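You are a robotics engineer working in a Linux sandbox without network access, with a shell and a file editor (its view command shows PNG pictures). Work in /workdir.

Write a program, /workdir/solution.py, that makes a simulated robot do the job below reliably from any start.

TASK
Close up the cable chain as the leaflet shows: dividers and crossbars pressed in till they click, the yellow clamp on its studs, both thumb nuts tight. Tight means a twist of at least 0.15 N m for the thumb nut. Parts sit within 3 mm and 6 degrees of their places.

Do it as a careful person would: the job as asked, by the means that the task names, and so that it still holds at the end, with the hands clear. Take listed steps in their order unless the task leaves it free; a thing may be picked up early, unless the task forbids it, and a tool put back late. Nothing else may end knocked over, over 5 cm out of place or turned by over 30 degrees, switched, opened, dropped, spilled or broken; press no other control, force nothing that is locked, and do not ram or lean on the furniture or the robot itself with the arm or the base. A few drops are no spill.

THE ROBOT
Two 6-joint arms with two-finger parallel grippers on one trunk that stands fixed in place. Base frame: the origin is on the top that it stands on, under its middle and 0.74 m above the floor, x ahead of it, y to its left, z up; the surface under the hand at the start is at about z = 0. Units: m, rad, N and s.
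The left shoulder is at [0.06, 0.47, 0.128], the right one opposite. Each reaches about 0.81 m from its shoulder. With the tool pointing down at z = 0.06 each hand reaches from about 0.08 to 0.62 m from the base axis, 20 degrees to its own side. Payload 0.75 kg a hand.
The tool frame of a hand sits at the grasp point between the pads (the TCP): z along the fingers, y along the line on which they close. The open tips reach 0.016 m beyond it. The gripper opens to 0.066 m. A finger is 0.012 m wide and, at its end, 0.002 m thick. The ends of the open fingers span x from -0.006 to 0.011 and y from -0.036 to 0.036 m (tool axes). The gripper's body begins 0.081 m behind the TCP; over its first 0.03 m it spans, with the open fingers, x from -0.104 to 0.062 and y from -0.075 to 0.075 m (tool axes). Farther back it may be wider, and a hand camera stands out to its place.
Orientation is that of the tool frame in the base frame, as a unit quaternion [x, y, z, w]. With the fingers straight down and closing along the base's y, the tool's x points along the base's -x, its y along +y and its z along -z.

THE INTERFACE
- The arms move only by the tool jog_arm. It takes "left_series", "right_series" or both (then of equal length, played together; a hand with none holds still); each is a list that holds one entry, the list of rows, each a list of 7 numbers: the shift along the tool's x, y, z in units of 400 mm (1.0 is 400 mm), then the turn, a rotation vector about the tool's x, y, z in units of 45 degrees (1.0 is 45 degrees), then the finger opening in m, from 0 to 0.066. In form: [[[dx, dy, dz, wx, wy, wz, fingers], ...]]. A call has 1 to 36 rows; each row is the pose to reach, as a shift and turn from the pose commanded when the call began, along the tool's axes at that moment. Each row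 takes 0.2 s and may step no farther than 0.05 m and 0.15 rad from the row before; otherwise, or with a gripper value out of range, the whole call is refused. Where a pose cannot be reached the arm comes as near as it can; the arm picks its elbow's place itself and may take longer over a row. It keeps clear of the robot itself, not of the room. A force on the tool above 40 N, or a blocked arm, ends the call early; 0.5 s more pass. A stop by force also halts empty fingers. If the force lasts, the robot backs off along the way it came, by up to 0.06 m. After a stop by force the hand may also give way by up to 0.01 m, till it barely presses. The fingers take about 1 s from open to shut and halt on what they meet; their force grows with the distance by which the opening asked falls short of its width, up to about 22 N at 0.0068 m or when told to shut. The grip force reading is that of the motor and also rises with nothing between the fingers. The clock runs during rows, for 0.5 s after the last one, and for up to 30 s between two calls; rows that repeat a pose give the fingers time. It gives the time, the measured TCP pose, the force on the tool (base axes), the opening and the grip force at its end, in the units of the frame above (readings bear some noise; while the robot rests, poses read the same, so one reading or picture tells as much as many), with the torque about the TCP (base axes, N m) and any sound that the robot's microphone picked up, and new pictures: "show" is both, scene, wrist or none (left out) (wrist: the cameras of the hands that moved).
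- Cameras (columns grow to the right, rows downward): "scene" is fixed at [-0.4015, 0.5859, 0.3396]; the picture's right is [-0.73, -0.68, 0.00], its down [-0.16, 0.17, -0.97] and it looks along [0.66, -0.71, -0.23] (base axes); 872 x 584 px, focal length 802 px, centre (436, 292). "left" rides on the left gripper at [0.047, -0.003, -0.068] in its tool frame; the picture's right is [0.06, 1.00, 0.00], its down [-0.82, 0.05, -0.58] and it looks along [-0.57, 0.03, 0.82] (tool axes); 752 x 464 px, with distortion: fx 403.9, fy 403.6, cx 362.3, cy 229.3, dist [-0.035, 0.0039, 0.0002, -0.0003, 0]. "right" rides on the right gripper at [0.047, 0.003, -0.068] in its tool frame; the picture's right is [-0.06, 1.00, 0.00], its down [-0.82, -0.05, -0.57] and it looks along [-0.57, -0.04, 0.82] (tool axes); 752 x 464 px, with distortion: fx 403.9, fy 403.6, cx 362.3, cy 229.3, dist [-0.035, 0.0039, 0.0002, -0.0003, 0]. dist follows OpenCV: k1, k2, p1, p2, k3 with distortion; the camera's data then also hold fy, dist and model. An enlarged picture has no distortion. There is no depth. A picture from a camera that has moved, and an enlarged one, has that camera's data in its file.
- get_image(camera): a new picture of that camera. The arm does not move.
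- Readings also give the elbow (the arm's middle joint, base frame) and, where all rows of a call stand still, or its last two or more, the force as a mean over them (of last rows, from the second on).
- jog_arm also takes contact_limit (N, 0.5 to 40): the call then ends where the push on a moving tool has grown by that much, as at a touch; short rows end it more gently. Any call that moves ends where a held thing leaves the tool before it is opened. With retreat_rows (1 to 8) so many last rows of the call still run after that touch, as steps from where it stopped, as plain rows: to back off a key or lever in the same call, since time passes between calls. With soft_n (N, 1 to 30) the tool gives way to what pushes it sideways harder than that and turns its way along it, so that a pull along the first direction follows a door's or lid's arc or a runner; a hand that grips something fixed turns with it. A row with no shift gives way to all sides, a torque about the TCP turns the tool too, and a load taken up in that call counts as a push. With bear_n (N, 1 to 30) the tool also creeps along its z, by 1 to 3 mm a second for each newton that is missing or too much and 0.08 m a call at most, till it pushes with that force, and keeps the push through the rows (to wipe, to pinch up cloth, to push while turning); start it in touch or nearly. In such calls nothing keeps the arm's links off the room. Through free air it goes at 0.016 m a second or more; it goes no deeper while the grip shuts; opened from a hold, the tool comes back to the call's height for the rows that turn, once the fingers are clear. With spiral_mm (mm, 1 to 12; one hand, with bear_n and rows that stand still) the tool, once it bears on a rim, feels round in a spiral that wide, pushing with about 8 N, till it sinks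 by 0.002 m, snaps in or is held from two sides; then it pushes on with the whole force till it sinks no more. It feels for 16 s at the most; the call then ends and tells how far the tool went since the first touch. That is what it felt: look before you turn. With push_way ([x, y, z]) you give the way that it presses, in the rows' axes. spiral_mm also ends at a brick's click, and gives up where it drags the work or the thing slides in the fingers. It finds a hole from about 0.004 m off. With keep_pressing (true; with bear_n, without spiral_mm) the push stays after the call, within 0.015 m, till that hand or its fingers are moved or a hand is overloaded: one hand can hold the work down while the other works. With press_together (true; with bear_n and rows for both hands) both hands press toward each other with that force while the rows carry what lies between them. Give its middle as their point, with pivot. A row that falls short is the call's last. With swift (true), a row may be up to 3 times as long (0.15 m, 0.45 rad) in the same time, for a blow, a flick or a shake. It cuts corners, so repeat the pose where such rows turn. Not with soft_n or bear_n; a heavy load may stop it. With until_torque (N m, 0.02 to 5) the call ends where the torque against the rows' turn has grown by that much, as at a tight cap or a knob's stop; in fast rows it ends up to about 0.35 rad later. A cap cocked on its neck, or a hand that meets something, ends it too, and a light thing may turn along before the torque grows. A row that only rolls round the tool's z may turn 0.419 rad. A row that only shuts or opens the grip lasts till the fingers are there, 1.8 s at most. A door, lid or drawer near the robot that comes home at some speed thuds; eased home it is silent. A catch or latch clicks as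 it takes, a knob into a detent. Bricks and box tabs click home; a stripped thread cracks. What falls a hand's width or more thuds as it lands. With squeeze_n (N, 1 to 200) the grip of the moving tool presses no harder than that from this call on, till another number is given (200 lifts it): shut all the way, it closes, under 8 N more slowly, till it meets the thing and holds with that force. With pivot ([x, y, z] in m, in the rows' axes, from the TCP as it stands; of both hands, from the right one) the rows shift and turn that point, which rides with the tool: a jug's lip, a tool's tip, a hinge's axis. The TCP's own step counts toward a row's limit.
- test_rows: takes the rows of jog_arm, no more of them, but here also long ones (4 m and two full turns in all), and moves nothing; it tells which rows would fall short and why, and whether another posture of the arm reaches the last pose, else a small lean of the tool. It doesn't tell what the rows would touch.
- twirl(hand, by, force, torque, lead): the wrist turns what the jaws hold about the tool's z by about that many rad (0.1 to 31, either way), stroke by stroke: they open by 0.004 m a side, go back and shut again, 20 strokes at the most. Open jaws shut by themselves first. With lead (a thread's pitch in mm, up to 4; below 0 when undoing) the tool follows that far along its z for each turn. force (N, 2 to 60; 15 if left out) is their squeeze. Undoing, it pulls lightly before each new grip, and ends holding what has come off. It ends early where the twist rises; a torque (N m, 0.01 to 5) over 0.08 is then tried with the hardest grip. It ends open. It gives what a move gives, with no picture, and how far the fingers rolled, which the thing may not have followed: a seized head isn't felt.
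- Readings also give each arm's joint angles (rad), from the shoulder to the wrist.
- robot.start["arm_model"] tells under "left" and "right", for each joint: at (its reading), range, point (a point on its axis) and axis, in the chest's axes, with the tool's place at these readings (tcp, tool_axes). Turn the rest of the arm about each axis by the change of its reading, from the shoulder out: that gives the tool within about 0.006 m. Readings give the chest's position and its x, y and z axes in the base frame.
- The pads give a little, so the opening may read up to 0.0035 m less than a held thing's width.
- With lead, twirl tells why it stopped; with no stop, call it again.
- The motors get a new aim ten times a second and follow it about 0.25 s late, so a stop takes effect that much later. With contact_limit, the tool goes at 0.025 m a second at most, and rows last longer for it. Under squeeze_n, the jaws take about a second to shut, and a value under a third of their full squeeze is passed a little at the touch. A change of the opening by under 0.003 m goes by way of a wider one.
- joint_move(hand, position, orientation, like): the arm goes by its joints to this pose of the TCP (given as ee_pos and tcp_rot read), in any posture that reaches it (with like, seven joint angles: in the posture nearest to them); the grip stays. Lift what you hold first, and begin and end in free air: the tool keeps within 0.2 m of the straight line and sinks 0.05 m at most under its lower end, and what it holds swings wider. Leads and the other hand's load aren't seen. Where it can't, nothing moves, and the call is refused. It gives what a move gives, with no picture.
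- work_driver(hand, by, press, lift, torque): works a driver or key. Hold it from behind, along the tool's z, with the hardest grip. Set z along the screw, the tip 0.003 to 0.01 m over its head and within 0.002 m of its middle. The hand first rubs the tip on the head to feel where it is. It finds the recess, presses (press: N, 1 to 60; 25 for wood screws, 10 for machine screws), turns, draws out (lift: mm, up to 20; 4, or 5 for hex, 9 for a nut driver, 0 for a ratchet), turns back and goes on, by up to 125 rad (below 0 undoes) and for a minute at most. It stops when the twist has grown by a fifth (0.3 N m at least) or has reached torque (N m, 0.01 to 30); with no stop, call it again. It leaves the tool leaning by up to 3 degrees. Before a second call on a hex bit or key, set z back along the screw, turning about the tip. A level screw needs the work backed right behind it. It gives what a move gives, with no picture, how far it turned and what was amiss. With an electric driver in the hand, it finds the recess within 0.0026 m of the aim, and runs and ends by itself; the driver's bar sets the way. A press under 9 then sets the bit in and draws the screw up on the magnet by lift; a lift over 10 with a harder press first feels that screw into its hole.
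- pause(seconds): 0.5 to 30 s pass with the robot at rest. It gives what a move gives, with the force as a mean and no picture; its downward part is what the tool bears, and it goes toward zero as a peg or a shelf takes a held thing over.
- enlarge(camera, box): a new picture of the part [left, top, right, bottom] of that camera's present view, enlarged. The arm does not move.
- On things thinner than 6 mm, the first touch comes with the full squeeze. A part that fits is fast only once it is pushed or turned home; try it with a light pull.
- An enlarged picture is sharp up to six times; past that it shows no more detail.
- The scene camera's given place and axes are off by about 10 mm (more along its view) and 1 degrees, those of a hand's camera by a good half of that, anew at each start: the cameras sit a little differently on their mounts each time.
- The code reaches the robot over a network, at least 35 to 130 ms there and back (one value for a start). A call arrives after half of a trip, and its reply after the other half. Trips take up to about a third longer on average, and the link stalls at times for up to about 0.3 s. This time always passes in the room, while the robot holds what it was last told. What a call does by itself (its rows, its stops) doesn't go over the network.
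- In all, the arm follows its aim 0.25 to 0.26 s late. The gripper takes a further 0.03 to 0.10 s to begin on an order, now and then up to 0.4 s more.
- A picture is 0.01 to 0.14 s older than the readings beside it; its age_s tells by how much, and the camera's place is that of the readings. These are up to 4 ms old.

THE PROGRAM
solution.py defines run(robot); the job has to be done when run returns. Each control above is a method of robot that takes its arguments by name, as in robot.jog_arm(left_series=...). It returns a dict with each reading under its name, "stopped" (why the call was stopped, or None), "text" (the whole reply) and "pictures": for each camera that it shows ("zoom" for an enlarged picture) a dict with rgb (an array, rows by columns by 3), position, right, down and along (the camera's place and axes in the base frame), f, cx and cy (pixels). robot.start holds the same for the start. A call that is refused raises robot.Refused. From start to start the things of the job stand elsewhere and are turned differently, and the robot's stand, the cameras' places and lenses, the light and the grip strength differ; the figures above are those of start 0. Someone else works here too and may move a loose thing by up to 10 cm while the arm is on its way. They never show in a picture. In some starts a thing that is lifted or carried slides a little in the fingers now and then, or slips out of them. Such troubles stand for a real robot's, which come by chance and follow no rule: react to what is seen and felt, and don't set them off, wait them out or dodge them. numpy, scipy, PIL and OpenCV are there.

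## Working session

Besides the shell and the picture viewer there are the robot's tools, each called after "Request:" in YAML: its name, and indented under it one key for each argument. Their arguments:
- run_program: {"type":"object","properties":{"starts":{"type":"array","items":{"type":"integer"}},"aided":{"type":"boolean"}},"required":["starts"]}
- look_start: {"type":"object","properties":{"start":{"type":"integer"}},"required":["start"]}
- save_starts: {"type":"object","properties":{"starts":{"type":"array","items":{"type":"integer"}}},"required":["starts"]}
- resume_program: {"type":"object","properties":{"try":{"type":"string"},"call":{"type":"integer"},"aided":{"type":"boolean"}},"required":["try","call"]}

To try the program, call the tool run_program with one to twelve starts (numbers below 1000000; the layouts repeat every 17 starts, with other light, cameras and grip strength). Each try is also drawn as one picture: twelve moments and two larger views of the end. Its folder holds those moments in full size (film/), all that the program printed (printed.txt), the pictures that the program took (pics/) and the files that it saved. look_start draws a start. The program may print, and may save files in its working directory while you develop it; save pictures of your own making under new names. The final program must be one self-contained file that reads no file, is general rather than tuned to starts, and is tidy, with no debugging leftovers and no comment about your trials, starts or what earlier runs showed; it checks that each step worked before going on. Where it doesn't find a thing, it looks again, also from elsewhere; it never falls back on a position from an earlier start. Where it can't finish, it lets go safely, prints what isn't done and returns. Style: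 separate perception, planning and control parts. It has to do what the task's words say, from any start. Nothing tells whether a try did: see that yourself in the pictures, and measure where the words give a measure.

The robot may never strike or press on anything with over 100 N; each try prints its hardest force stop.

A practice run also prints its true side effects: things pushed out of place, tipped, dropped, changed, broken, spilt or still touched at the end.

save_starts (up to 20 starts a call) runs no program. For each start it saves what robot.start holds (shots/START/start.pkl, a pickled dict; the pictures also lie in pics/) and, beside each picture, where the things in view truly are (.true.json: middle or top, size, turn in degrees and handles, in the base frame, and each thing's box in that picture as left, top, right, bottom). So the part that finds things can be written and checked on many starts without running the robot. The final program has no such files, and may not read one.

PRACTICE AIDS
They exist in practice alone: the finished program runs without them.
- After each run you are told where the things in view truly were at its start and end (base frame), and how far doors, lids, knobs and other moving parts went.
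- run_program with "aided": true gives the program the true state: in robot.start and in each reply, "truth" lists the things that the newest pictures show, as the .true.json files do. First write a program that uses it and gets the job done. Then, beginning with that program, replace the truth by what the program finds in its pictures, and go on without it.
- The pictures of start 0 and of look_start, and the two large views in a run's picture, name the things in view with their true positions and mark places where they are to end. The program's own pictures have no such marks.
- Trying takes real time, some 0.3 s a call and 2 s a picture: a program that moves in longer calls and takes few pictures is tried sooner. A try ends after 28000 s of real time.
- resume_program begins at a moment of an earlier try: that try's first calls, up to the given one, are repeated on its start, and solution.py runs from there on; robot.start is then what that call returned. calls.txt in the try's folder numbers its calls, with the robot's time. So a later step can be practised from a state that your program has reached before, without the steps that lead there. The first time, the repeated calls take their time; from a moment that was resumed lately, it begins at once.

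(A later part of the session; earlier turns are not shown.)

```bash
cd /workdir/dev; cat src/a_head.py src/b_solid.py src/c_models.py
```

```text
"""Close up a cable chain: dividers, crossbars, hose clamp and thumb nuts.

The arms are soft and read their own pose only roughly, so every precise move is steered by the
hand cameras: solid models of the parts are fitted to the edges in a picture, and the hand is
moved by the difference between where a part is and where it belongs.
"""
import functools
import itertools
import re

import cv2
import numpy as np
from scipy.spatial.transform import Rotation

MM = 0.001
NEVER = np.inf


class Mishap(Exception):
    """A step did not go as planned."""


class Impasse(Mishap):
    """A step cannot be done, and trying it again would not help."""


# ======================================================================================
# Geometry: poses are 4 x 4 matrices
# ======================================================================================

def pose(position=(0, 0, 0), rotvec=(0, 0, 0)):
    t = np.eye(4)
    t[:3, :3] = Rotation.from_rotvec(rotvec).as_matrix()
    t[:3, 3] = position
    return t


def shift(x=0.0, y=0.0, z=0.0):
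    return pose((x, y, z))


def turn(x=0.0, y=0.0, z=0.0):
    """A turn by a rotation vector in degrees."""
    return pose(rotvec=np.radians([x, y, z]))


def inverse(t):
    back = np.eye(4)
    back[:3, :3] = t[:3, :3].T
    back[:3, 3] = -t[:3, :3].T @ t[:3, 3]
    return back


def carry(t, points):
    return np.asarray(points) @ t[:3, :3].T + t[:3, 3]


def rotvec_of(t):
    return Rotation.from_matrix(t[:3, :3]).as_rotvec()


def twist_of(t):
    return np.r_[t[:3, 3], rotvec_of(t)]


def apart(a, b):
    """Distance and angle in degrees between two poses."""
    between = inverse(a) @ b
    return np.linalg.norm(between[:3, 3]), np.degrees(np.linalg.norm(rotvec_of(between)))


def heading(t):
    """Direction in degrees of a pose's x axis, seen from above."""
    return np.degrees(np.arctan2(t[1, 0], t[0, 0]))


def tilt(t):
    """Angle in degrees between a pose's z axis and the vertical."""
    return np.degrees(np.arccos(np.clip(t[2, 2], -1, 1)))


def wrap(angle, period=360.0):
    return (angle + period / 2) % period - period / 2


def unit(v):
    return v / np.maximum(np.linalg.norm(v, axis=-1, keepdims=True), 1e-12)


# ======================================================================================
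# Models: the things on the bench and the robot
# ======================================================================================

# Typical colours of the materials; every picture gets its own gain and colour cast on top.
COLOURS = {
    'table': (115, 135, 115), 'shade': (56, 64, 55), 'plate': (66, 66, 62), 'grey': (171, 175, 167),
    'floor': (111, 111, 105), 'hole': (30, 32, 29), 'red': (140, 42, 39),
    'green': (66, 150, 98), 'blue': (56, 94, 152), 'brass': (192, 158, 57),
    'yellow': (194, 181, 57), 'steel': (135, 133, 121), 'stud': (118, 118, 107),
    'pin': (96, 96, 87), 'rack': (202, 197, 173), 'orange': (174, 105, 48),
    'finger': (30, 30, 26), 'nut': (70, 70, 66), 'bore': (77, 63, 15),
    'unknown': (100, 100, 100),
}
MATERIAL = {name: index for index, name in enumerate(COLOURS)}


class Solid:
    """A convex body between two matching rings of corners, given in mm."""

    def __init__(self, material, ring_a, ring_b, smooth=False):
        self.material = MATERIAL[material]
        self.corners = np.vstack([ring_a, ring_b]) * MM
        count = len(ring_a)
        ring = np.arange(count)
        after = (ring + 1) % count
        faces = [[i, j, j + count, i + count] for i, j in zip(ring, after)] + [ring, ring + count]
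        middle = self.corners.mean(0)
        self.normals, self.offsets = np.zeros((count + 2, 3)), np.zeros(count + 2)
        for k, face in enumerate(faces):
            points = self.corners[face]
            centre = points.mean(0)
            normal = unit(np.cross(points - centre, np.roll(points, -1, 0) - centre).sum(0))
            self.normals[k] = normal * np.sign(normal @ (centre - middle))
            self.offsets[k] = self.normals[k] @ centre
        self.ends = self.corners[np.vstack([np.c_[ring, after], np.c_[ring, after] + count,
                                            np.c_[after, after + count]])]
        self.sides = np.vstack([np.c_[ring, np.full(count, count)],
                                np.c_[ring, np.full(count, count + 1)], np.c_[ring, after]])
        self.sharp = np.r_[np.ones(2 * count, bool), np.full(count, not smooth)]

    def surface(self, spacing):
        """Points spread over the sides and the two ends."""
        def between(a, b):
            return np.linspace(a, b, 2 + int(np.linalg.norm(a - b, axis=-1).max() / spacing))

        first, last = np.split(self.corners, 2)
        rings = [*between(first, last), *(ring for end in (first, last)
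                                          for ring in between(end, end.mean(0))[1:-1])]
        return np.vstack([between(a, b)[:-1] for ring in rings
                          for a, b in zip(ring, np.roll(ring, 1, 0))])


def prism(material, outline, axis, low, high, smooth=False):
    outline = np.asarray(outline, float)
    return Solid(material, np.insert(outline, axis, low, 1), np.insert(outline, axis, high, 1),
                 smooth)


def box(material, x, y, z):
    return prism(material, [(x[0], y[0]), (x[1], y[0]), (x[1], y[1]), (x[0], y[1])], 2, *z)


def rod(material, centre, radius, axis, low, high, corners=20):
    angles = np.arange(corners) * 2 * np.pi / corners
    outline = centre + radius * np.c_[np.cos(angles), np.sin(angles)]
    return prism(material, outline, axis, low, high, smooth=True)


def around(centre, size):
    return centre - size / 2, centre + size / 2


class Model:
    """A rigid thing made of solids."""

    def __init__(self, solids):
        self.solids = solids
        self.ends = np.vstack([s.ends for s in solids])
        self.sharp = np.concatenate([s.sharp for s in solids])
        self.owner = np.concatenate([np.full(len(s.ends), k) for k, s in enumerate(solids)])
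        self.side_normals = np.vstack([s.normals[s.sides] for s in solids])
        self.corners = np.vstack([s.corners for s in solids])
        self.first_corner = np.cumsum([0] + [len(s.corners) for s in solids[:-1]])
        self.normals = np.vstack([s.normals for s in solids])
        self.offsets = np.concatenate([s.offsets for s in solids])
        self.first_face = np.cumsum([0] + [len(s.offsets) for s in solids[:-1]])
        self.low, self.high = self.corners.min(0), self.corners.max(0)

    def surface(self):
        return np.vstack([solid.surface(4 * MM) for solid in self.solids])

    def distance(self, points, enough):
        """How near the points come to the model, up to `enough`; negative if one is inside."""
        near = points[np.all((points > self.low - enough) & (points < self.high + enough), 1)]
        if not len(near):
            return enough
        beyond = self.normals @ near.T - self.offsets[:, None]
        return min(enough, np.maximum.reduceat(beyond, self.first_face).min())


def clearance(points, things, enough):
    """How near the points come to things given as pairs of model and pose, up to `enough`."""
    return min((model.distance(carry(inverse(placed), points), enough) for model, placed in things),
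               default=enough)


# The station is the chain with its hoses and end plate, and the rack in front of it. Its frame
# lies on the table under the middle of the chain, x across the chain and y along it. Sizes: mm.
PITCH = 60
OPEN_LINKS = (-150, -90, -30, 30, 90)
CLOSED_LINK = 150
SLOTS = [(x, y) for y in (90, -30, -150) for x in (17, -17)]
RACK_X = -150
RACK_TOP = 11
RACK_PLACES = (110, 66, 22, -22, -66, -110)
STUDS = [(-58, -215), (58, -215)]
WALL_TOP = 54


def link_solids(y):
    solids = [box('floor', (-50, 50), around(y, 30), (2, 8))]
    for s in (-1, 1):
        side = [(-19.5, 0), (19.5, 0), (29.8, 14.4), (29.8, 39.6), (25.2, 46), (-25.2, 46),
                (-29.8, 39.6), (-29.8, 14.4)]
        solids.append(prism('plate', np.add(side, (y, 0)), 0, s * 50, s * 57))
        for t in (-1, 1):
            tooth = np.array([(7.5, 46), (25.2, 46), (19.5, 54), (8.5, 54), (7.5, 53)]) * (t, 1)
            solids.append(prism('plate', tooth + (y, 0), 0, s * 50, s * 57))
        solids.append(rod('plate', (y - PITCH / 2, 25), 21, 0, s * 57, s * 58.8))
        solids.append(rod('pin', (y - PITCH / 2, 25), 6, 0, s * 58.8, s * 60, 12))
    return solids


def station_model():
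    solids = [solid for y in (CLOSED_LINK, *OPEN_LINKS) for solid in link_solids(y)]
    solids += [box('hole', around(x, 5.1), around(y, 15), (7, 8.01)) for x, y in SLOTS]
    solids += [box('stud', around(RACK_X, 15), around(y, 5.1), (RACK_TOP - 1, RACK_TOP + 0.01))
               for y in RACK_PLACES]
    for colour, x in (('blue', -34), ('green', 0), ('red', 34)):
        solids.append(rod(colour, (x, 16), 8, 1, -250, 200))
        for y, s in ((200, 1), (-250, -1)):
            solids.append(rod('brass', (x, 16), 8.8, 1, y, y + s * 12))
            solids.append(rod('brass', (x, 16), 6.3, 1, y + s * 12, y + s * 24))
    for s, stud in zip((-1, 1), STUDS):
        solids += [rod('stud', stud, 3, 2, 15.6, 47.6, 12),
                   box('steel', (s * 57, s * 74.5), around(CLOSED_LINK, 29), (0, 4.4)),
                   box('steel', (s * 50.3, s * 56.5), (-200, -181), (3, 39.7)),
                   box('grey', (s * 49, s * 57), around(CLOSED_LINK, 14.2), (46, 53.6))]
    return Model(solids + [
        box('grey', (-49, 49), around(CLOSED_LINK, 21.8), (46.4, 53.6)),
        box('yellow', (-72, 72), around(-215, 24), (3, 15.6)),
        box('steel', (-75, 75), (-262, -181), (0, 3)),
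        box('rack', around(RACK_X, 34), (-125, 125), (3, RACK_TOP)),
        box('rack', around(RACK_X, 34), (-139, 139), (0, 3)),
        box('shade', (-50, 50), (-181, 165), (-1, 0.05))])


def fingers_model(gap):
    """Both fingers in the hand's frame at an opening in m."""
    half, solids = gap / 2 / MM, []
    for s in (-1, 1):
        tip = [(-2.55, 0, 16), (7.55, 0, 16), (7.55, 1.5, 16), (-2.55, 1.5, 16)]
        root = [(-22.9, 5.66, -40), (18.3, 5.66, -40), (18.3, 27.1, -40), (-22.9, 27.1, -40)]
        solids.append(Solid('finger', *(np.add(ring, (0, half, 0)) * (1, s, 1)
                                        for ring in (tip, root))))
        solids.append(box('unknown', (-30, 22), (s * (half + 5), s * (half + 60)), (-47, -37)))
    return Model(solids)


STATION = station_model()
FINGERTIP = np.array([2.5, 0, 16]) * MM

# Each loose part has its frame in its middle, with z up when it is fitted.
DIVIDER = Model([
    prism('orange', [(-13, -15), (13, -15), (13, 19), (10, 22), (-10, 22), (-13, 19)], 1, -2, 2),
    box('orange', (-7, 7), (-2, 2), (-22, -15))])
CROSSBAR = Model([box('grey', (-10.9, 10.9), (-49, 49), (-3.7, 3.7)),
                  box('grey', (-7.1, 7.1), (49, 57), (-3.8, 3.8)),
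                  box('grey', (-7.1, 7.1), (-57, -49), (-3.8, 3.8))])
CLAMP = Model([box('yellow', (-12, 12), (-72, 72), (0, 9))]
              + [box('yellow', (-12, 12), y, (-9, 0))
                 for y in ((-72, -42.4), (-25.6, -8.4), (8.4, 25.6), (42.4, 72))]
              + [rod('bore', (0, y), 3.55, 2, 8, 9.01, 16) for y in (-58, 58)])
NUT = Model([rod('nut', (0, 0), 12.05, 2, -3, 8, 12), rod('brass', (0, 0), 9.1, 2, -8, -3, 12),
             rod('hole', (0, 0), 3.3, 2, 7, 8.01, 12)])

# The leaflet is a folded card with its frame in the middle of its front foot.
LEAFLET = Model([prism('unknown', [(0, 0), (193, 0), (128, 265)], 1, -210, 210)])

# The fixed parts of the robot, in the base frame.
ROBOT = Model([rod('unknown', (0, 0), 47, 2, 0, 45, 12), rod('unknown', (0, 0), 36, 2, 0, 100, 12),
               prism('unknown', [(-20, 90), (20, 90), (-130, 500), (-170, 500)], 1, -20, 20)]
              + [rod('unknown', (60, y), radius, 2, 0, top, 12) for y in (-470, 470)
                 for radius, top in ((108, 15), (56, 170))])

SIDES = ('left', 'right')
MOVING_JOINTS = [0, 1, 3, 4, 5, 6]
DOWN = np.diag([-1.0, 1.0, -1.0, 1.0])
WIDE_OPEN = 0.066


class Kinematics:
    """An arm's chain of joints as the robot describes it."""

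    def __init__(self, description, chest):
        self.rest, self.limits, points, axes = (np.array(description[key])[MOVING_JOINTS]
                                                for key in ('at', 'range', 'point', 'axis'))
        self.points, self.axes = points + chest, unit(axes)
        self.skews = np.cross(np.eye(3), self.axes[:, None])
        tool = Rotation.from_matrix(np.array(description['tool_axes']).T)
        self.tool = pose(np.add(description['tcp'], chest), tool.as_rotvec())

    def forward(self, joints):
        """The tool's pose and its Jacobian in the base frame."""
        t, step, points, axes = np.eye(4), np.eye(4), np.zeros((6, 3)), np.zeros((6, 3))
        for k, (angle, skew) in enumerate(zip(joints - self.rest, self.skews)):
            points[k], axes[k] = carry(t, self.points[k]), t[:3, :3] @ self.axes[k]
            step[:3, :3] = np.eye(3) + np.sin(angle) * skew + (1 - np.cos(angle)) * skew @ skew
            step[:3, 3] = self.points[k] - step[:3, :3] @ self.points[k]
            t = t @ step
        t = t @ self.tool
        return t, np.vstack([np.cross(axes, t[:3, 3] - points).T, axes.T])

    def solve(self, target, joints):
        """The joint angles next to the given ones that come closest to the target."""
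        joints = joints.copy()
        for _ in range(25):
            reached, jacobian = self.forward(joints)
            miss = np.r_[target[:3, 3] - reached[:3, 3], rotvec_of(target @ inverse(reached))]
            if np.abs(miss).max() < 1e-5:
                break
            step = np.linalg.solve(jacobian.T @ jacobian + 1e-6 * np.eye(6), jacobian.T @ miss)
            joints += step / max(1.0, np.abs(step).max() / 0.5)
        return joints

    def rough_posture(self, target):
        """Joint angles with the elbow up from which to solve for a pose."""
        way = target[:3, 3] - self.points[0]
        rest_way = self.tool[:3, 3] - self.points[0]
        swing = wrap(np.arctan2(way[1], way[0]) - np.arctan2(rest_way[1], rest_way[0]), 2 * np.pi)
        joints = np.array([self.rest[0] + swing * self.axes[0, 2], 0.4, 1.2, 0.0, 1.5, 0.0])
        roll = rotvec_of(inverse(self.forward(joints)[0]) @ target)[2]
        joints[5] = roll * np.sign(self.axes[5] @ self.tool[:3, 2])
        return joints
```

```bash
cd /workdir/dev; cat spy.py m1.py res.py x2.py ev.py ed.py build.py tc.sh; cat src/e_calibration.py
```

```text
import pickle, time, traceback
np.set_printoptions(precision=1,suppress=True,linewidth=220)
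def tw(t): v=twist_of(t); return np.r_[v[:3]*1000,np.degrees(v[3:])]
def extra(r):
    return ' | '.join(l for l in r['text'].split('\n') if not l.startswith(('left_','right_','stopped','chest','time_s','left joints','right joints')))
TRACE=open('trace.txt','w'); SPY=None; LIMIT=1400
def say(*a):
    print('[%d %.0fs p%d]'%(len(SPY.log),SPY.last['time_s'],SPY.pics),*a,file=TRACE,flush=True)
class Spy:
    def __init__(s,r):
        global SPY; SPY=s; s._r=r; s.start=r.start; s.Refused=r.Refused; s.log=[]; s.last=r.start; s.pics=0
    def __getattr__(s,name):
        def call(**kw):
            if s.last['time_s']>LIMIT: raise TimeoutError
            r=getattr(s._r,name)(**kw); s.last=r if 'time_s' in r else s.last; s.pics+=len(r.get('pictures',{}))
            s.log.append((name,kw,{**{k:v for k,v in r.items() if k!='pictures'},'shown':list(r.get('pictures',{}))}))
            if name not in('get_image','test_rows') and (r['stopped'] or 'heard' in r['text'] or 'reach' in r['text']): say('   !',(r['stopped'] or '')[:90],extra(r)[:160] if not r['stopped'] else r.get('heard'))
            return r
        return call
    def save(s): pickle.dump(s.log,open('log.pkl','wb'))
def hook(cls,name,after=None,before=None):
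    f=getattr(cls,name)
    def g(self,*a,**k):
        if before: before(self,*a,**k)
        r=f(self,*a,**k)
        if after: after(self,r,*a,**k)
        return r
    setattr(cls,name,g)
KINDS=list(SEATS); SNAPS=[]; JOB=None
def state(job):
    c=job.calibration; b=job.bench; P=lambda L:[(KINDS.index(p.kind),p.placed,p.failed_holds) for p in L]
    return dict(cal=(c.state.copy(),c.doubt.copy(),c.first_guess,dict(c.last_joints)),loose=P(b.loose),fitted=P(b.fitted),leaflet=b.leaflet,
        arms=[dict(opening=a.opening,bias=a.bias.copy(),command=a.command,joints=a.joints,gap=a.gap) for a in job.arms],
        workers=[(w.eye.mount,w.load and KINDS.index(w.load.kind),w.grip) for w in job.workers.values()],busy=job.busy and job.arms.index(job.busy.arm),
        sounds=list(job.ear.sounds),call=len(SPY.log),pic=SPY.pics)
def restore(job,st):
    c=job.calibration; b=job.bench; c.state,c.doubt,c.first_guess,c.last_joints=pickle.loads(pickle.dumps(st['cal']))
    def P(L):
        out=[]
        for k,pl,f in L: out.append(Part(KINDS[k],pl)); out[-1].failed_holds=list(f)
        return out
    b.loose,b.fitted,b.leaflet=P(st['loose']),P(st['fitted']),st['leaflet']
    job.ear.sounds[:]=st.get('sounds',['snap']*sum(p.kind in CLICKING for p in b.fitted))
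    for a,d in zip(job.arms,st['arms']): a.__dict__.update(pickle.loads(pickle.dumps(d)))
    for w,(m,l,g) in zip(job.workers.values(),st['workers']): w.eye.mount,w.grip=m,g; w.load=None if l is None else Part(KINDS[l],np.eye(4))
    job.busy=None if st['busy'] is None else job.workers[job.arms[st['busy']]]
    for k,seats in job.open_seats.items(): seats[:]=[s for s in seats if not any(p.kind is k and np.allclose(p.placed[:3,3],s[:3,3],atol=.004) for p in b.fitted)]
def keep(job): global JOB; JOB=job
hook(Job,'__init__',lambda j,r,*a: keep(j))
hook(Eye,'shoot',lambda e,r: SNAPS.append(dict(state(JOB),side=e.arm.side,tag='pic')))
def _fit_part(j,kind,seat): SNAPS.append(dict(state(j),tag='part')); say('=====',kind.name,seat[:3,3]*1000)
hook(Job,'fit_part',before=_fit_part)
hook(Job,'survey',lambda j,r: say('survey',tw(j.calibration.station),[j.bench.missing(k) for k in KINDS],'leaflet',None if j.bench.leaflet is None else tw(j.bench.leaflet),*['\n    %s %s'%(p.kind.name,tw(p.placed)) for p in j.bench.loose if p.kind is not DIVIDERS]))
def _learn(b,view,fit):
    if fit.count: say('    sight %.2f %d'%(fit.support,fit.count),tw(inverse(fit.placed)@view.hand)[:3]-tw(view.hand)[:3])
hook(Bench,'_learn',before=_learn)
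QUIET=[]
hook(Bench,'discover',lambda b,r,views,kind,**k: [JOB.busy and say('    found',p.kind.name,tw(p.placed),'tilt %.0f'%tilt(p.placed)) for p in b.loose[QUIET.pop():]],lambda b,*a,**k: QUIET.append(len(b.loose)))
hook(Bench,'fit',lambda b,r,view,part,*a,**k: b.calibration.last_joints and JOB.busy and not QUIET and say('    fit',part.kind.name,*(('%.2f %d'%(r.support,r.count),'at',r.placed[:3,3]*1000,'change',tw(inverse(part.placed)@r.placed)) if r else ('NONE at',part.placed[:3,3]*1000))))
hook(Worker,'approach',before=lambda w,p: say(' approach',w.arm.side,'cost %.1f margin %.0f final %s'%(p.cost,p.margin*1000,p.final),'part',p.part.placed[:3,3]*1000,'yaw %.0f>%.0f lean %.0f'%(heading(p.grasp@DOWN),heading(p.goal@inverse(p.grip)@DOWN),np.degrees(np.arcsin((p.goal@inverse(p.grip))[2,0])))))
hook(Worker,'pick',lambda w,r,p: say(' picked gap %.1f'%(w.arm.gap*1000),tw(w.grip@inverse(p.grip))))
GOAL=None
def _ins(w,goal): global GOAL; GOAL=goal
hook(Worker,'insert',before=_ins); hook(Worker,'lay_down',before=_ins)
def _rel(a):
    w=JOB.workers[a]
    return ('load',np.r_[(a.hand@w.grip-GOAL)[:3,3]*1000,np.degrees(rotvec_of(a.hand@w.grip@inverse(GOAL)))]) if w.load and GOAL is not None else ('tips',a.fingertips*1000)
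N0=0
def _aim0(a,*x,**k): global N0; N0=len(SPY.log)
hook(Arm,'aim',lambda a,r,held,goal,radius,**k: say('    aim %d calls'%(len(SPY.log)-N0),a.landing(held,goal,radius)[0]*1000),_aim0)
hook(Arm,'sink',lambda a,r,depth,force=0: say('    sink %.1f %dN'%(depth*1000,force),*_rel(a),'F',np.array(a.reply[a.side+'_wrist_force'])))
hook(Arm,'roll',lambda a,r,angle,**k: angle>0 and say('    roll',r,'j %.2f twist %.2f gap %.1f'%(a.joints[5],a.twist,a.gap*1000),carry(a.hand,(0,0,.016))*1000))
hook(Worker,'tighten',lambda w,r: say('  tighten',r,'twist %.2f'%w.arm.twist))
for _n in ('release','lay_down','press_on','inspect','screw'): hook(Worker,_n,before=lambda w,*a,_n=_n: say(' ',_n))
hook(Job,'recover',before=lambda j: say(' RECOVER')); hook(Job,'search',before=lambda j,k,n: say(' SEARCH',k.name,j.bench.last_lost.get(k,BEHIND_CHAIN)*1000))
_mi=Mishap.__init__
def _mishap(s,*a): _mi(s,*a); say(' MISHAP',*a)
Mishap.__init__=_mishap
_attempt=attempt
def attempt(step,*a):
    r=_attempt(step,*a)
    if isinstance(r,ValueError): say('ValueError',''.join(traceback.format_exception(r)))
    return r
_run=run
def run(robot):
    robot=Spy(robot); t=time.process_time()
    try: (globals().get('go') or _run)(robot)
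    except Exception as e: say(traceback.format_exc()); print('CRASH',repr(e))
    finally:
        robot.save(); pickle.dump(SNAPS,open('snaps.pkl','wb')); print('calls',len(robot.log),'pics',robot.pics,'cpu %.0f'%(time.process_time()-t))
hook(Arm,'move',lambda a,r,*h,**k: say('    move',a.side[0],'off',(a.hand-h[-1])[:3,3]*1000,'bias',(a.bias*1000).round()))
hook(Arm,'meets_itself',lambda a,r,h: r and say('    self-collision',h[:3,3]*1000))
TRIES=4
SEARCH_STOPS=12
def resume(robot,run,call):
    import glob
    snaps=[s for s in pickle.load(open(glob.glob('/workdir/runs/'+run+'*')[0]+'/snaps.pkl','rb')) if s['call']<=call]
    st=pickle.load(open('/workdir/shots/0/start.pkl','rb'))
    now=robot.start
    robot.start={**st,**{k:v for k,v in now.items() if k!='pictures'}}
    job=Job(robot); restore(job,snaps[-1])
    for a in job.arms:
        a.read({**now,'heard':None}); a.opening=0.0 if now[a.side+'_finger_force']>5 else max(a.gap,0.0); a.anchor()
    return job
def true_of(robot,job,side,name):
    r=robot.get_image(camera=side)
    return [(carry(inverse(job.calibration.station),np.array(t['centre']))*1000,t['yaw'],t['tilt']) for t in r.get('truth',[]) if name in t['name']]
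def go(robot):
    job=resume(robot,'049_start225',414); arm=job.arms[0]; w=job.workers[arm]; job.busy=w
    def tr():
        r=robot.get_image(camera='left'); return [(t['centre'],t['tilt']) for t in r['truth'] if 'cross' in t['name']][:1]
    seat=SEATS[CROSSBARS][4]; bar=job.bench.of(CROSSBARS)[0]; bar.placed=seat
    arm.opening=WIDE_OPEN
    arm.move(downward(-.03,.06,.085,180,0)); robot.get_image(camera='left')
    z=robot.enlarge(camera='left',box=[180,0,580,300])
    arm.move(downward(-.085,.06,.085,0,25)); robot.get_image(camera='left')
    arm.move(downward(.0,.03,.09,-90,-25)); robot.get_image(camera='left')
    job.ear.await_click()
    for d in (1.5,1.0,1.0):
        hand=downward(0,.09,.054,0,0)
        w.touch(hand); arm.sink(MM,3); arm.slide(shift(x=d*MM),5); w.press(); w.withdraw(bar); print(d,job.ear.has_clicked,tr())
import glob,sys,re
for d in sorted(glob.glob('/workdir/runs/'+sys.argv[1]+'*/')):
    L=open(d+'trace.txt').read().split('\n'); n=int(d[:-1].split('start')[-1]); cur=''; out=[]; ts=[]
    for l in L:
        if '=====' in l:
            k=l.split('===== ')[1][:3]
            if k!=cur[:3]: ts.append(k+'@'+l.split()[1])
            cur=k+l.split('[')[-1][:-1].replace(' ','')
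        if re.search('DROPPED|MISHAP (?!dropped)|SEARCH|pop|thud|crack|left the tool|force on|reach|Error|blocked',l): out.append('    '+cur[:14]+' '+re.sub(' +',' ',l)[:150])
        if 'survey' in l: ts.append('missing'+l.split('] [')[1].split(']')[0] if '] [' in l else '')
    print(d.split('/')[-2],'L%d'%(n%17),*ts,'end',[l for l in L if l.startswith('[')][-1].split()[1],open(d+'printed.txt').read().strip().split('\n')[-2][:60]); 
    for o in out[:int(sys.argv[2]) if len(sys.argv)>2 else 8]: print(o)
def sub(f,*pairs):
    f='/workdir/dev/src/'+f; s=open(f).read()
    for a,b in zip(pairs[::2],pairs[1::2]):
        assert s.count(a)==1,(f,a,s.count(a)); s=s.replace(a,b)
    open(f,'w').write(s)
import glob,sys,os
D=os.path.dirname(os.path.abspath(__file__))
text=''.join(open(f).read() for f in sorted(glob.glob(D+'/src/*.py')))
for f in sys.argv[1:]: text+='\n\n'+open(D+'/'+f).read()
open(D+'/../solution.py','w').write(text.rstrip()+'\n')
compile(text,'solution.py','exec'); print('built',len(text.splitlines()))
#!/bin/bash
awk -F'[][ ]' -v a=$2 -v b=$3 '$2>=a && $2<=b' /workdir/runs/$1/trace.txt | grep -v "${4:-sight}" | tr -s ' ' | cut -c1-150


# ======================================================================================
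# Perception: where the hands truly are, and what the microphone hears
# ======================================================================================

class Calibration:
    """A Kalman filter for the station's true pose and for what each arm misreads.

    An arm's errors are six joint offsets, the give of shoulder and elbow under their load, and
    a small displacement of the hand on the wrist.
    """

    ARM_DOUBT = np.r_[[0.035] * 6, 0.015, 0.015, [1.2 * MM] * 3, [0.006] * 3]
    STATION_DOUBT = np.array([0.03, 0.03, 0.002, 0.003, 0.003, 0.1])
    DRIFT = np.r_[[0.001] * 6, 0, 0, [0.3 * MM] * 3, [0.0005] * 3]
    SLOT = {'left': slice(6, 20), 'right': slice(20, 34)}

    def __init__(self, kinematics):
        self.kinematics = kinematics
        self.state = np.zeros(34)
        self.doubt = np.diag(np.r_[self.STATION_DOUBT, self.ARM_DOUBT, self.ARM_DOUBT] ** 2)
        self.first_guess = np.eye(4)
        self.last_joints = {}

    @property
    def station(self):
        return self.first_guess @ pose(self.state[:3], self.state[3:6])

    def hand(self, side, joints):
        """Where the hand truly is at these joint readings, and how that depends on the state."""
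        errors, arm = self.state[self.SLOT[side]], self.kinematics[side]
        load = -arm.forward(joints)[1][2, 1:3]
        tool, jacobian = arm.forward(joints + errors[:6] + np.r_[0, errors[6:8] * load, 0, 0, 0])
        change = np.zeros((6, len(self.state)))
        change[:, self.SLOT[side]] = np.c_[jacobian, jacobian[:, 1:3] * load,
                                           np.kron(np.eye(2), tool[:3, :3])]
        return tool @ pose(errors[8:11], errors[11:]), change

    def joints(self, side, hand, near):
        """The joint readings at which the hand truly has this pose."""
        arm, joints = self.kinematics[side], near
        for _ in range(3):
            error = inverse(self.hand(side, joints)[0]) @ arm.forward(joints)[0]
            joints = arm.solve(hand @ error, joints)
        return joints

    def _expect(self, side, joints):
        """The station's pose in the hand's frame, and how that changes with the state."""
        hand, change = self.hand(side, joints)
        station = self.station
        at_station = change[:3] + np.cross(change[3:].T, (station - hand)[:3, 3]).T
        change = -np.vstack([station[:3, :3].T @ at_station, station[:3, :3].T @ change[3:]])
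        change[:, :6] = np.eye(6)
        return inverse(hand) @ station, change

    def sighting_doubt(self, side, joints):
        """A generous covariance for where the station will be seen from the hand."""
        change, doubt = self._expect(side, joints)[1], self.doubt.copy()
        doubt[self.SLOT[side], self.SLOT[side]] += np.diag(self.DRIFT ** 2)
        return 16 * change @ doubt @ change.T

    def learn(self, side, joints, seen, doubt):
        """Take in the station's pose as seen from the hand, with that sighting's covariance."""
        travel = np.abs(joints - self.last_joints.get(side, joints)).max()
        self.last_joints[side] = joints
        slot = self.SLOT[side]
        self.doubt[slot, slot] += np.diag(self.DRIFT ** 2) * min(0.1 + 2 * travel, 1.0)
        before = self.state.copy()
        for _ in range(3):
            expected, change = self._expect(side, joints)
            miss = twist_of(inverse(expected) @ seen) + change @ (self.state - before)
            gain = self.doubt @ change.T @ np.linalg.inv(change @ self.doubt @ change.T + doubt)
            self.state = before + gain @ miss
        self.doubt = self.doubt - gain @ change @ self.doubt


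class Ear:
    """The sounds of parts that snap in or pop out again."""

    def __init__(self):
        self.sounds, self.mark = [], 0

    def listen(self, reply):
        self.sounds += re.findall('snap|pop', reply.get('heard') or '')

    def await_click(self):
        self.mark = len(self.sounds)

    @property
    def has_clicked(self):
        """Whether the awaited click has come, with no part popping out after it."""
        return self.sounds[self.mark:][-1:] == ['snap']

    @property
    def snapped_in(self):
        return self.sounds.count('snap') - self.sounds.count('pop')
```

```bash
cd /workdir/dev; cat src/d_vision.py src/f_find.py
```

```text
# ======================================================================================
# Perception: cameras, ray casting and fitting models to pictures
# ======================================================================================

PALETTE = np.log(np.array(list(COLOURS.values()), float) + 12)
LUMINANCE = np.ones(3) / 3
SHADOWLESS = np.eye(3) - 0.5 * LUMINANCE    # halves what lightness adds to a colour's logarithm


class Picture:
    """One picture with its lens and the pose that its camera is said to have."""

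    def __init__(self, data):
        self.rgb = np.asarray(data['rgb']).astype(np.float32)
        self.height, self.width = self.rgb.shape[:2]
        self.focal = np.array([data['f'], data.get('fy', data['f'])], float)
        self.centre = np.array([data['cx'], data['cy']], float) - 0.5
        self.k1, self.k2, self.p1, self.p2, self.k3 = data.get('dist', np.zeros(5))
        axes = np.column_stack([data['right'], data['down'], data['along']])
        self.stated = pose(data['position'], Rotation.from_matrix(axes).as_rotvec())
        self.soft = cv2.GaussianBlur(self.rgb, (0, 0), 0.7)

    def _distort(self, xy):
        x, y = xy[..., 0], xy[..., 1]
        r2 = np.minimum(x * x + y * y, 2.5)
        radial = 1 + r2 * (self.k1 + r2 * (self.k2 + r2 * self.k3))
        return np.stack([x * radial + 2 * self.p1 * x * y + self.p2 * (r2 + 2 * x * x),
                         y * radial + 2 * self.p2 * x * y + self.p1 * (r2 + 2 * y * y)], -1)

    def project(self, points):
        xy = points[..., :2] / np.maximum(points[..., 2:], 0.005)
        return self._distort(xy) * self.focal + self.centre

    def rays(self, pixels):
        """Directions with unit depth through the given pixels."""
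        seen = (np.asarray(pixels, float) - self.centre) / self.focal
        xy = seen.copy()
        for _ in range(4):
            xy += seen - self._distort(xy)
        return np.concatenate([xy, np.ones_like(xy[..., :1])], -1)

    def holds(self, pixels, margin=0):
        return np.all((pixels >= margin)
                      & (pixels <= np.array([self.width, self.height]) - 1 - margin), -1)

    def colours(self, pixels, image=None):
        """Interpolated colours at an array (n, m, 2) of pixel positions."""
        return cv2.remap(self.soft if image is None else image, pixels.astype(np.float32), None,
                         cv2.INTER_LINEAR, borderMode=cv2.BORDER_REPLICATE)


class Hits:
    """What rays meet first among things, given as pairs of model and pose in the camera frame.

    `ground` is a pose in the camera frame whose x-y plane is the table top.
    """

    def __init__(self, rays, things, ground):
        up = ground[:3, 2]
        slope = rays @ up
        self.depth = np.where(slope < -1e-3, ground[:3, 3] @ up / np.minimum(slope, -1e-3), 9.0)
        self.material = np.full(len(rays), MATERIAL['table'])
        self.normal = np.tile(up, (len(rays), 1))
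        self.thing = np.full(len(rays), -1)
        self.solid = np.full(len(rays), -1)
        for index, (model, placed) in enumerate(things):
            self._cast(rays, index, model, placed)
        self.upward = self.normal @ up

    def _cast(self, rays, index, model, placed):
        eye = inverse(placed)[:3, 3]
        corners = carry(placed, model.corners)
        flat = corners[:, :2] / np.maximum(corners[:, 2:], 1e-4)
        lows = np.minimum.reduceat(flat, model.first_corner)
        highs = np.maximum.reduceat(flat, model.first_corner)
        farthest = np.maximum.reduceat(corners[:, 2], model.first_corner)
        x, y = rays[:, 0].copy(), rays[:, 1].copy()
        local = rays @ placed[:3, :3]
        for k, solid in enumerate(model.solids):
            if farthest[k] < 0.005:
                continue
            near = np.flatnonzero((x >= lows[k, 0]) & (x <= highs[k, 0])
                                  & (y >= lows[k, 1]) & (y <= highs[k, 1]))
            if not len(near):
                continue
            slope = local[near] @ solid.normals.T
            slope[np.abs(slope) < 1e-12] = 1e-12
            reach = (solid.offsets - solid.normals @ eye) / slope
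            entries = np.where(slope < 0, reach, -np.inf)
            entry = entries.max(1)
            hit = ((entry < np.where(slope > 0, reach, np.inf).min(1)) & (entry > 0)
                   & (entry < self.depth[near]))
            near = near[hit]
            self.depth[near] = entry[hit]
            self.material[near] = solid.material
            self.normal[near] = solid.normals[entries[hit].argmax(1)] @ placed[:3, :3].T
            self.thing[near], self.solid[near] = index, k

    def expected(self):
        """Logarithm of the colour to expect: faces are darker the less they face the ceiling."""
        return PALETTE[self.material] + 0.55 * (np.clip(self.upward, 0, 1)[:, None] - 1)


class Outline:
    """Points on the visible edges of one thing, with the colours to expect on their two sides."""

    def __init__(self, picture, things, ground, which=0, spacing=5.0, clear=2.0):
        model, placed = things[which]
        edge, along = self._spread(picture, model, placed, spacing)
        direction = model.ends[edge, 1] - model.ends[edge, 0]
        points = model.ends[edge, 0] + along[:, None] * direction
        seen = carry(placed, points)
        pixels = picture.project(seen)
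        tangent = unit(picture.project(carry(placed, points + 1e-4 * unit(direction))) - pixels)
        normals = tangent[:, ::-1] * [1, -1]
        offsets = np.array([-clear, -0.3, 0.3, clear])
        hits = Hits(picture.rays(pixels + offsets[:, None, None] * normals).reshape(-1, 3),
                    things, ground)
        material, depth = hits.material.reshape(4, -1), hits.depth.reshape(4, -1)
        colour = hits.expected().reshape(4, -1, 3)
        own = ((hits.thing.reshape(4, -1) == which)
               & (hits.solid.reshape(4, -1) == model.owner[edge]))
        keep = ((own[1] | own[2]) & (np.minimum(depth[1], depth[2]) > seen[:, 2] - 3 * MM)
                & (material[0] == material[1]) & (material[2] == material[3])
                & (np.abs(colour[0] - colour[1]).max(1) < 0.25)
                & (np.abs(colour[2] - colour[3]).max(1) < 0.25)
                & (np.linalg.norm(np.exp(colour[1]) - np.exp(colour[2]), axis=1) > 17)
                & np.all(material != MATERIAL['unknown'], 0))
        for side in (1, 2):
            keep &= own[side] | (material[side] != MATERIAL['finger'])
        self.edge, self.along = edge[keep], along[keep]
        self.points, self.normals = points[keep], normals[keep]
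        self.colours = colour[1:3, keep]
        self.crease = (own[1] & own[2])[keep]

    @staticmethod
    def _spread(picture, model, placed, spacing):
        """Edge numbers and fractions along them for points about `spacing` pixels apart."""
        eye = inverse(placed)[:3, 3]
        facing = np.einsum('esk,ek->es', model.side_normals, eye - model.ends[:, 0]) > 0
        edges = np.flatnonzero(np.where(model.sharp, facing.any(1), facing.sum(1) == 1))
        ends = carry(placed, model.ends[edges])
        length = np.linalg.norm(ends[:, 1] - ends[:, 0], axis=1)
        probes = np.maximum(3, length / (0.4 * MM)).astype(int)
        edge = np.repeat(np.arange(len(edges)), probes)
        first = np.cumsum(probes) - probes
        along = (np.arange(len(edge)) - first[edge] + 0.5) / probes[edge]
        points = ends[edge, 0] + along[:, None] * (ends[edge, 1] - ends[edge, 0])
        pixels = picture.project(points)
        steps = np.r_[0, np.linalg.norm(np.diff(pixels, axis=0), axis=1)]
        steps[first] = steps[first + 1]
        usable = (points[:, 2] > 0.02) & picture.holds(pixels, 4)
        marks = np.floor(np.cumsum(steps * usable) / spacing)
        chosen = np.r_[False, np.diff(marks) > 0]
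        return edges[edge[chosen]], along[chosen]

    def match(self, picture, placed, reach):
        """Look up to `reach` pixels across each edge for the colour step that it should make.

        Returns for each point the offsets of the likeliest steps, how well each one matches
        (0 to 1) and how crisp it is.
        """
        pixels = picture.project(carry(placed, self.points))
        offsets = np.arange(-reach - 3, reach + 3.1, 0.5)
        line = pixels[:, None] + offsets[None, :, None] * self.normals[:, None]
        aside = 1.2 * (self.normals[:, ::-1] * [1, -1])[:, None]
        profile = (picture.colours(line - aside) + picture.colours(line)
                   + picture.colours(line + aside)) / 3
        logs = np.log(profile + 12)
        before, after = logs[:, 2:-10], logs[:, 10:-2]
        cast = np.median(np.r_[logs[:, :len(offsets) // 2 - 3].mean(1) - self.colours[0],
                               logs[:, len(offsets) // 2 + 4:].mean(1) - self.colours[1]], axis=0)
        wanted = (self.colours[1] - self.colours[0]) @ SHADOWLESS
        step = np.einsum('ntk,nk->nt', (after - before) @ SHADOWLESS,
                         wanted / np.square(wanted).sum(1, keepdims=True))
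        step[self.crease] = np.abs(step[self.crease])
        misfit = 0.0
        for seen, colour in ((before, self.colours[0]), (after, self.colours[1])):
            error = seen - (colour + cast)[:, None]
            light = error @ LUMINANCE
            misfit += (light / 0.7) ** 2 + np.square((error - light[..., None]) / 0.45).sum(2)
        way = unit(profile[:, 10:-2] - profile[:, 2:-10])
        slope = np.einsum('ntk,ntk->nt', profile[:, 7:-5] - profile[:, 5:-7], way)
        a, b, c = slope[:, :-2], slope[:, 1:-1], slope[:, 2:]
        distinct = np.linalg.norm(after - before, axis=2) > 0.15
        score = (np.clip(step, 0, 1) * np.exp(-misfit / 2) * distinct)[:, 1:-1]
        score *= (b >= a) & (b > c) & (b > 2.0) & (score > 0.06) & picture.holds(line[:, 7:-7], 2)
        places = offsets[7:-7] + np.clip(0.25 * (a - c) / np.minimum(a - 2 * b + c, -1e-6), -1, 1)
        best = np.argsort(-score, axis=1)[:, :1 + reach // 3]
        return (np.take_along_axis(values, best, 1)
                for values in (places, score, np.clip(b / 12, 0.1, 1)))

    def rates(self, picture, placed):
        """How far each point moves across its edge (pixels) with each change of the pose."""
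        seen = carry(placed, self.points)
        across = self.normals * picture.focal / seen[:, 2:]
        pull = np.c_[across, -(across * seen[:, :2]).sum(1) / seen[:, 2]] @ placed[:3, :3]
        return np.c_[pull, np.cross(self.points, pull)]

    def shares(self):
        """Weights by which all directions of the outline count alike, and creases less."""
        spread = np.linalg.inv(self.normals.T @ self.normals + 10 * np.eye(2))
        rarity = np.einsum('nk,nk->n', self.normals @ spread, self.normals)
        rarity[self.crease] *= 0.3
        return rarity / rarity.sum()


class Fit:
    """The pose of a thing, and how well a picture bears it out.

    `support` is the share of its outline that was found, `count` the number of those points.
    """

    def __init__(self, placed, support=0.0, count=0, doubt=np.eye(6)):
        self.placed, self.support, self.count, self.doubt = placed, support, count, doubt
        self.merit = support ** 2 * count


SCATTER = np.vstack([np.zeros(6), np.random.default_rng(0).standard_normal((47, 6))])


def settle(picture, outline, placed, guess, prior, reach):
    """Bring an outline onto the edges within `reach` pixels of it.

    Robust Gauss-Newton steps run from many scattered poses at once, and the best outcome wins.
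    """
    places, score, crispness = outline.match(picture, placed, reach)
    weight = crispness * score / (score.max(1, keepdims=True) + 1e-9)
    rates = outline.rates(picture, placed)
    products = np.einsum('ni,nj->nij', rates, rates).reshape(-1, 36)
    strayed = twist_of(inverse(guess) @ placed)
    spread = np.linalg.inv(products.mean(0).reshape(6, 6) / (0.3 * reach) ** 2 + prior)
    steps = SCATTER[:1 if reach <= 3 else None] @ np.linalg.cholesky(spread).T
    for scale in np.geomspace(max(0.3 * reach, 1.5), 0.9, 8):
        error = (steps @ rates.T)[..., None] - places
        trust = weight / np.square(scale + np.square(error) / scale)
        normal = (trust.sum(2) @ products).reshape(-1, 6, 6) + prior
        slope = (trust * error).sum(2) @ rates + (steps + strayed) @ prior
        steps -= np.linalg.solve(normal, slope[..., None])[..., 0]
    error = np.abs((steps @ rates.T)[..., None] - places)
    merit = (np.sqrt(score) * np.exp(-np.square(error) / 2)).max(2) @ outline.shares()
    surprise = ((steps + strayed) @ prior * (steps + strayed)).sum(1)
    best = np.argmax(merit - 0.05 * np.log1p(surprise / 4))
    agree = np.any((score > 0) & (error[best] < 1.0), 1)
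    return Fit(placed @ pose(*np.split(steps[best], 2)), agree @ outline.shares(), agree.sum(),
               np.linalg.inv(normal[best]))


def fit_edges(picture, model, guess, slack, others=(), ground=None, reaches=(12, 6, 3),
              start=None, spacing=5.0):
    """Fit a model's pose in the camera frame to the edges in a picture.

    `slack` tells how far (m and rad, in the model's axes) the pose may lie from `guess`, as six
    numbers or as a covariance. Without `ground` the table is the model's own x-y plane.
    """
    prior = np.linalg.inv(slack if np.ndim(slack) == 2 else np.diag(np.square(slack)))
    fit = Fit(guess if start is None else start)
    for reach in reaches:
        outline = Outline(picture, [(model, fit.placed), *others],
                          fit.placed if ground is None else ground, spacing=spacing)
        if len(outline.points) < 8:
            return Fit(guess)
        fit = settle(picture, outline, fit.placed, guess, prior, reach)
    return fit


# ======================================================================================
# Perception: the hand cameras, and finding things by their colours
# ======================================================================================

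# A colour's warmth, greenness and lightness, taken from its logarithm and counted from the
# table's, hardly depend on light and camera. A tone is a range for each of the three.
TONE_AXES = np.array([[1, 0, -1], [-0.5, 1, -0.5], LUMINANCE]).T
TONES = {
    'table': ((-0.12, 0.1), (-0.05, 0.08), (-0.7, 0.4)),
    'grey': ((-0.05, 0.12), (-0.22, -0.06), (0.05, 1.0)),
    'dark': ((-0.06, 0.14), (-0.22, -0.06), (-1.6, -0.12)),
    'yellow': ((0.45, 3.0), (0.07, 1.0), (-0.9, 1.0)),
    'orange': ((0.65, 3.0), (-0.33, 0.05), (-1.0, 0.3)),
    'red': ((0.6, 3.0), (-1.5, -0.35), (-1.4, 0.3)),
    'green': ((-1.0, -0.15), (0.2, 1.0), (-1.0, 0.4)),
    'blue': ((-2.0, -0.45), (-0.4, 0.05), (-1.2, 0.3)),
}

# A chart is a view of the table from straight above, with rows along x and columns along y.
CELL = 2.5 * MM
CHART = np.stack(np.meshgrid(np.arange(-0.5, 0.7, CELL), np.arange(-0.7, 0.7, CELL),
                             indexing='ij'), -1)


def has_tone(colours, tone, margin=0.0):
    low, high = np.transpose(TONES[tone])
    return cv2.inRange(colours, low - margin, high + margin) > 0


class Pattern:
    """How a thing looks from above: rectangles (mm) that should or should not have a tone.

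    Each patch is a tone, a weight and its rectangles. A perfect match scores 1.
    """

    def __init__(self, height, yaws, patches):
        self.height, self.yaws, self.patches = height * MM, yaws, patches
        self.tones = {tone for tone, _, _ in patches}
        farthest = max(np.hypot(*np.abs(area).max(1)) for _, _, areas in patches for area in areas)
        self.radius = int(np.ceil(farthest * MM / CELL))

    def stencils(self, yaw):
        steps = np.arange(-self.radius, self.radius + 1) * CELL / MM
        x, y = np.moveaxis(np.stack(np.meshgrid(steps, steps, indexing='ij'), -1)
                           @ turn(z=yaw)[:2, :2], -1, 0)
        stencils = {tone: np.zeros(x.shape, np.float32) for tone in self.tones}
        for tone, weight, areas in self.patches:
            inside = np.any([(x >= xs[0]) & (x <= xs[1]) & (y >= ys[0]) & (y <= ys[1])
                             for xs, ys in areas], 0)
            stencils[tone] += weight * inside / inside.sum()
        return stencils

    def search(self, charts, least, most=8):
        """Scores and poses on the table of the best matches in charts of each tone."""
        rows, columns = np.nonzero(np.any([chart != 0 for chart in charts.values()], 0))
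        if not len(rows):
            return []
        window = np.s_[rows.min():rows.max() + 1, columns.min():columns.max() + 1]
        scores = np.array([sum(cv2.filter2D(charts[tone][window], -1, stencil,
                                            borderType=cv2.BORDER_CONSTANT)
                               for tone, stencil in self.stencils(yaw).items())
                           for yaw in self.yaws])
        best, places, matches = scores.max(0), CHART[window], []
        while best.max() > least and len(matches) < most:
            cell = np.unravel_index(best.argmax(), best.shape)
            placed = shift(*places[cell]) @ turn(z=self.yaws[scores[:, cell[0], cell[1]].argmax()])
            matches.append((best[cell], placed))
            offsets = np.abs((places - places[cell]) @ placed[:2, :2])
            best[np.all(offsets < (0.018, self.radius * CELL), -1)] = -1
        return matches


def blob_pattern(tone, width, length, height):
    """The pattern of a plain rectangle that stands out from what is around it."""
    x, y, yaws = width / 2, length / 2, range(-90, 90, 10) if width != length else [0]
    rim = [((s * (x + 9) - 3, s * (x + 9) + 3), (-y, y)) for s in (-1, 1)]
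    ends = [((-x, x), (s * (y + 9) - 4, s * (y + 9) + 4)) for s in (-1, 1)]
    return Pattern(height, yaws, [(tone, 0.65, [((2 - x, x - 2), (2 - y, y - 2))]),
                                  (tone, -0.25, rim), (tone, -0.1, ends)])


HOSES = (('blue', -34), ('green', 0), ('red', 34))
STATION_PATTERN = Pattern(20, range(-30, 31, 2), [
    *((tone, 0.2, [(around(x, 12), (-250, 200))]) for tone, x in HOSES),
    *((tone, -0.07, [(around(x, 12), y) for y in ((-310, -255), (205, 260))]) for tone, x in HOSES),
    ('yellow', 0.19, [(around(x, 12), y) for _, x in HOSES for y in ((-272, -252), (202, 222))])])
LEAFLET_PATTERN = Pattern(0, range(-20, 21, 2), [
    ('table', 0.35, [((-20, -2), (-210, 210))]), ('table', -0.45, [((2, 40), (-208, 208))]),
    ('table', 0.2, [((0, 60), y) for y in ((-240, -213), (213, 240))])])


ORIENTATIONS = Rotation.random(2500, random_state=0).as_matrix()
BEARINGS = np.array([turn(z=yaw)[:2, 0] for yaw in range(0, 360, 20)])
BLURRED_RIM = 0.004


def poses_filling(rays, model):
    """Poses in the camera frame at which a model's outline about fills a bundle of rays.

    There is one for each orientation, and those that fill it best come first.
    """
    sight = unit(rays.mean(0))
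    across = np.linalg.svd(sight[None])[2][1:]
    ways = BEARINGS @ across
    extents = (rays @ ways.T / (rays @ sight)[:, None]).max(0) + BLURRED_RIM
    reaches = (ways @ ORIENTATIONS @ model.corners.T).max(2)
    terms = np.c_[-BEARINGS, extents]
    places = reaches @ np.linalg.pinv(terms).T
    misfits = np.linalg.norm(reaches - places @ terms.T, axis=1) / places[:, 2]
    for k in np.argsort(misfits):
        placed = shift(*places[k] @ np.vstack([across, sight]))
        placed[:3, :3] = ORIENTATIONS[k]
        yield placed


class Eye:
    """A hand's camera. `mount` is the hand's pose in the camera frame."""

    def __init__(self, arm):
        self.arm = arm
        stated = Picture(arm.robot.start['pictures'][arm.side]).stated
        self.mount = inverse(stated) @ arm.kinematics.forward(arm.joints)[0]

    def shoot(self):
        side = self.arm.side
        return View(self, Picture(self.arm.robot.get_image(camera=side)['pictures'][side]))

    def find_mount(self, views):
        """Measure the mount by the outline of the fingers. Tells whether they were recognised."""
        offsets = np.vstack([np.zeros(3), np.eye(3), -np.eye(3)]) * 7 * MM
        best = max((fit_edges(view.picture, fingers_model(view.gap), self.mount,
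                              [8 * MM] * 3 + [0.006] * 3, reaches=(30, 12, 5, 3), spacing=3,
                              ground=self.mount @ shift(z=0.2) @ turn(x=180),
                              start=shift(*offset) @ self.mount)
                    for view in views for offset in offsets), key=lambda fit: fit.count)
        if best.support > 0.5:
            self.mount = best.placed
        return best.support > 0.5


class View:
    """A hand camera's picture. Its poses are in the station's frame as that is known by now.

    `known` is a list of the things known to be there, as pairs of model and pose.
    """

    def __init__(self, eye, picture):
        self.eye, self.picture = eye, picture
        self.joints, self.gap = eye.arm.joints, eye.arm.gap

    @property
    def hand(self):
        return self.eye.arm.hand_at(self.joints)

    @property
    def ground(self):
        """The station's pose in the camera frame."""
        return self.eye.mount @ inverse(self.hand)

    def before_camera(self, known):
        ground = self.ground
        return ([(fingers_model(self.gap), self.eye.mount)]
                + [(model, ground @ placed) for model, placed in known])

    def fit(self, model, guess, slack, known, start=None, **options):
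        """Fit a model to the picture, beginning at `start` or else at the guess."""
        ground = self.ground
        fit = fit_edges(self.picture, model, ground @ guess, slack, self.before_camera(known),
                        None if model is STATION else ground,
                        start=None if start is None else ground @ start, **options)
        return Fit(inverse(ground) @ fit.placed, fit.support, fit.count, fit.doubt)


class Tones:
    """The tones seen in a view, beside those to be expected from what is known."""

    STEP = 2.0

    def __init__(self, view, known):
        picture, self.ground = view.picture, view.ground
        shape = (int(picture.height / self.STEP), int(picture.width / self.STEP))
        self.lens = np.eye(3)
        self.lens[:2] = np.c_[np.diag(picture.focal), picture.centre] / self.STEP
        rays = np.stack([*np.indices(shape)[::-1], np.ones(shape)], -1) @ np.linalg.inv(self.lens).T
        self.rays, hits = rays, Hits(rays.reshape(-1, 3), view.before_camera(known), self.ground)
        descent = rays @ self.ground[:3, 2]
        self.heights = inverse(self.ground)[2, 3] + descent * hits.depth.reshape(shape)
        blind = (((hits.thing == 0) | (hits.material == MATERIAL['unknown'])).reshape(shape)
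                 | (descent > -0.42 * np.linalg.norm(rays, axis=-1)))
        self.clear = cv2.dilate(blind.astype(np.uint8), np.ones((5, 5))) == 0
        seen = np.log(picture.colours(picture.project(rays)) + 12) @ TONE_AXES
        bare = seen[self.clear & (hits.thing == -1).reshape(shape)]
        table = PALETTE[MATERIAL['table']] @ TONE_AXES
        self.expected = (hits.expected() @ TONE_AXES - table).reshape(seen.shape)
        for spread in ((0.9, 0.11, 1.2), (0.15, 0.05, 0.6), (0.08, 0.04, 0.4)):
            alike = bare[np.all(np.abs(bare - table) < spread, 1)]
            table = np.median(alike, 0) if len(alike) > 50 else table
        self.seen = seen - table

    def unexplained(self, tone):
        """The pixels that show a tone although nothing known there has it."""
        explained = has_tone(self.expected, tone, 0.06) & (self.heights > 0.5 * MM)
        return self.clear & has_tone(self.seen, tone) & ~explained

    def blobs(self, tone):
        """The rays through each of the largest patches of unexplained pixels."""
        mask = self.unexplained(tone).astype(np.uint8)
        mask = cv2.morphologyEx(mask, cv2.MORPH_OPEN, np.ones((3, 3)))
        labels = cv2.connectedComponents(cv2.dilate(mask, np.ones((7, 7))))[1] * mask
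        sizes = np.bincount(labels[labels > 0])
        return [self.rays[labels == label] for label in np.argsort(-sizes)[:3] if sizes[label] > 50]

    def chart(self, tone, height):
        """Where a tone shows at a height: 1 if nothing known explains it, -1 where it is plainly
        absent, and 0 where that cannot be told."""
        absent = self.clear & ~has_tone(self.seen, tone) & (self.heights < 0.012)
        votes = 1.0 * self.unexplained(tone) - absent
        cells = np.array([[0, CELL, CHART[0, 0, 0]], [CELL, 0, CHART[0, 0, 1]],
                          [0, 0, height], [0, 0, 1]])
        return cv2.warpPerspective(
            votes.astype(np.float32), self.lens @ self.ground[:3] @ cells, CHART.shape[1::-1],
            flags=cv2.INTER_LINEAR | cv2.WARP_INVERSE_MAP)

    def charts(self, pattern):
        return {tone: self.chart(tone, pattern.height) for tone in pattern.tones}
```

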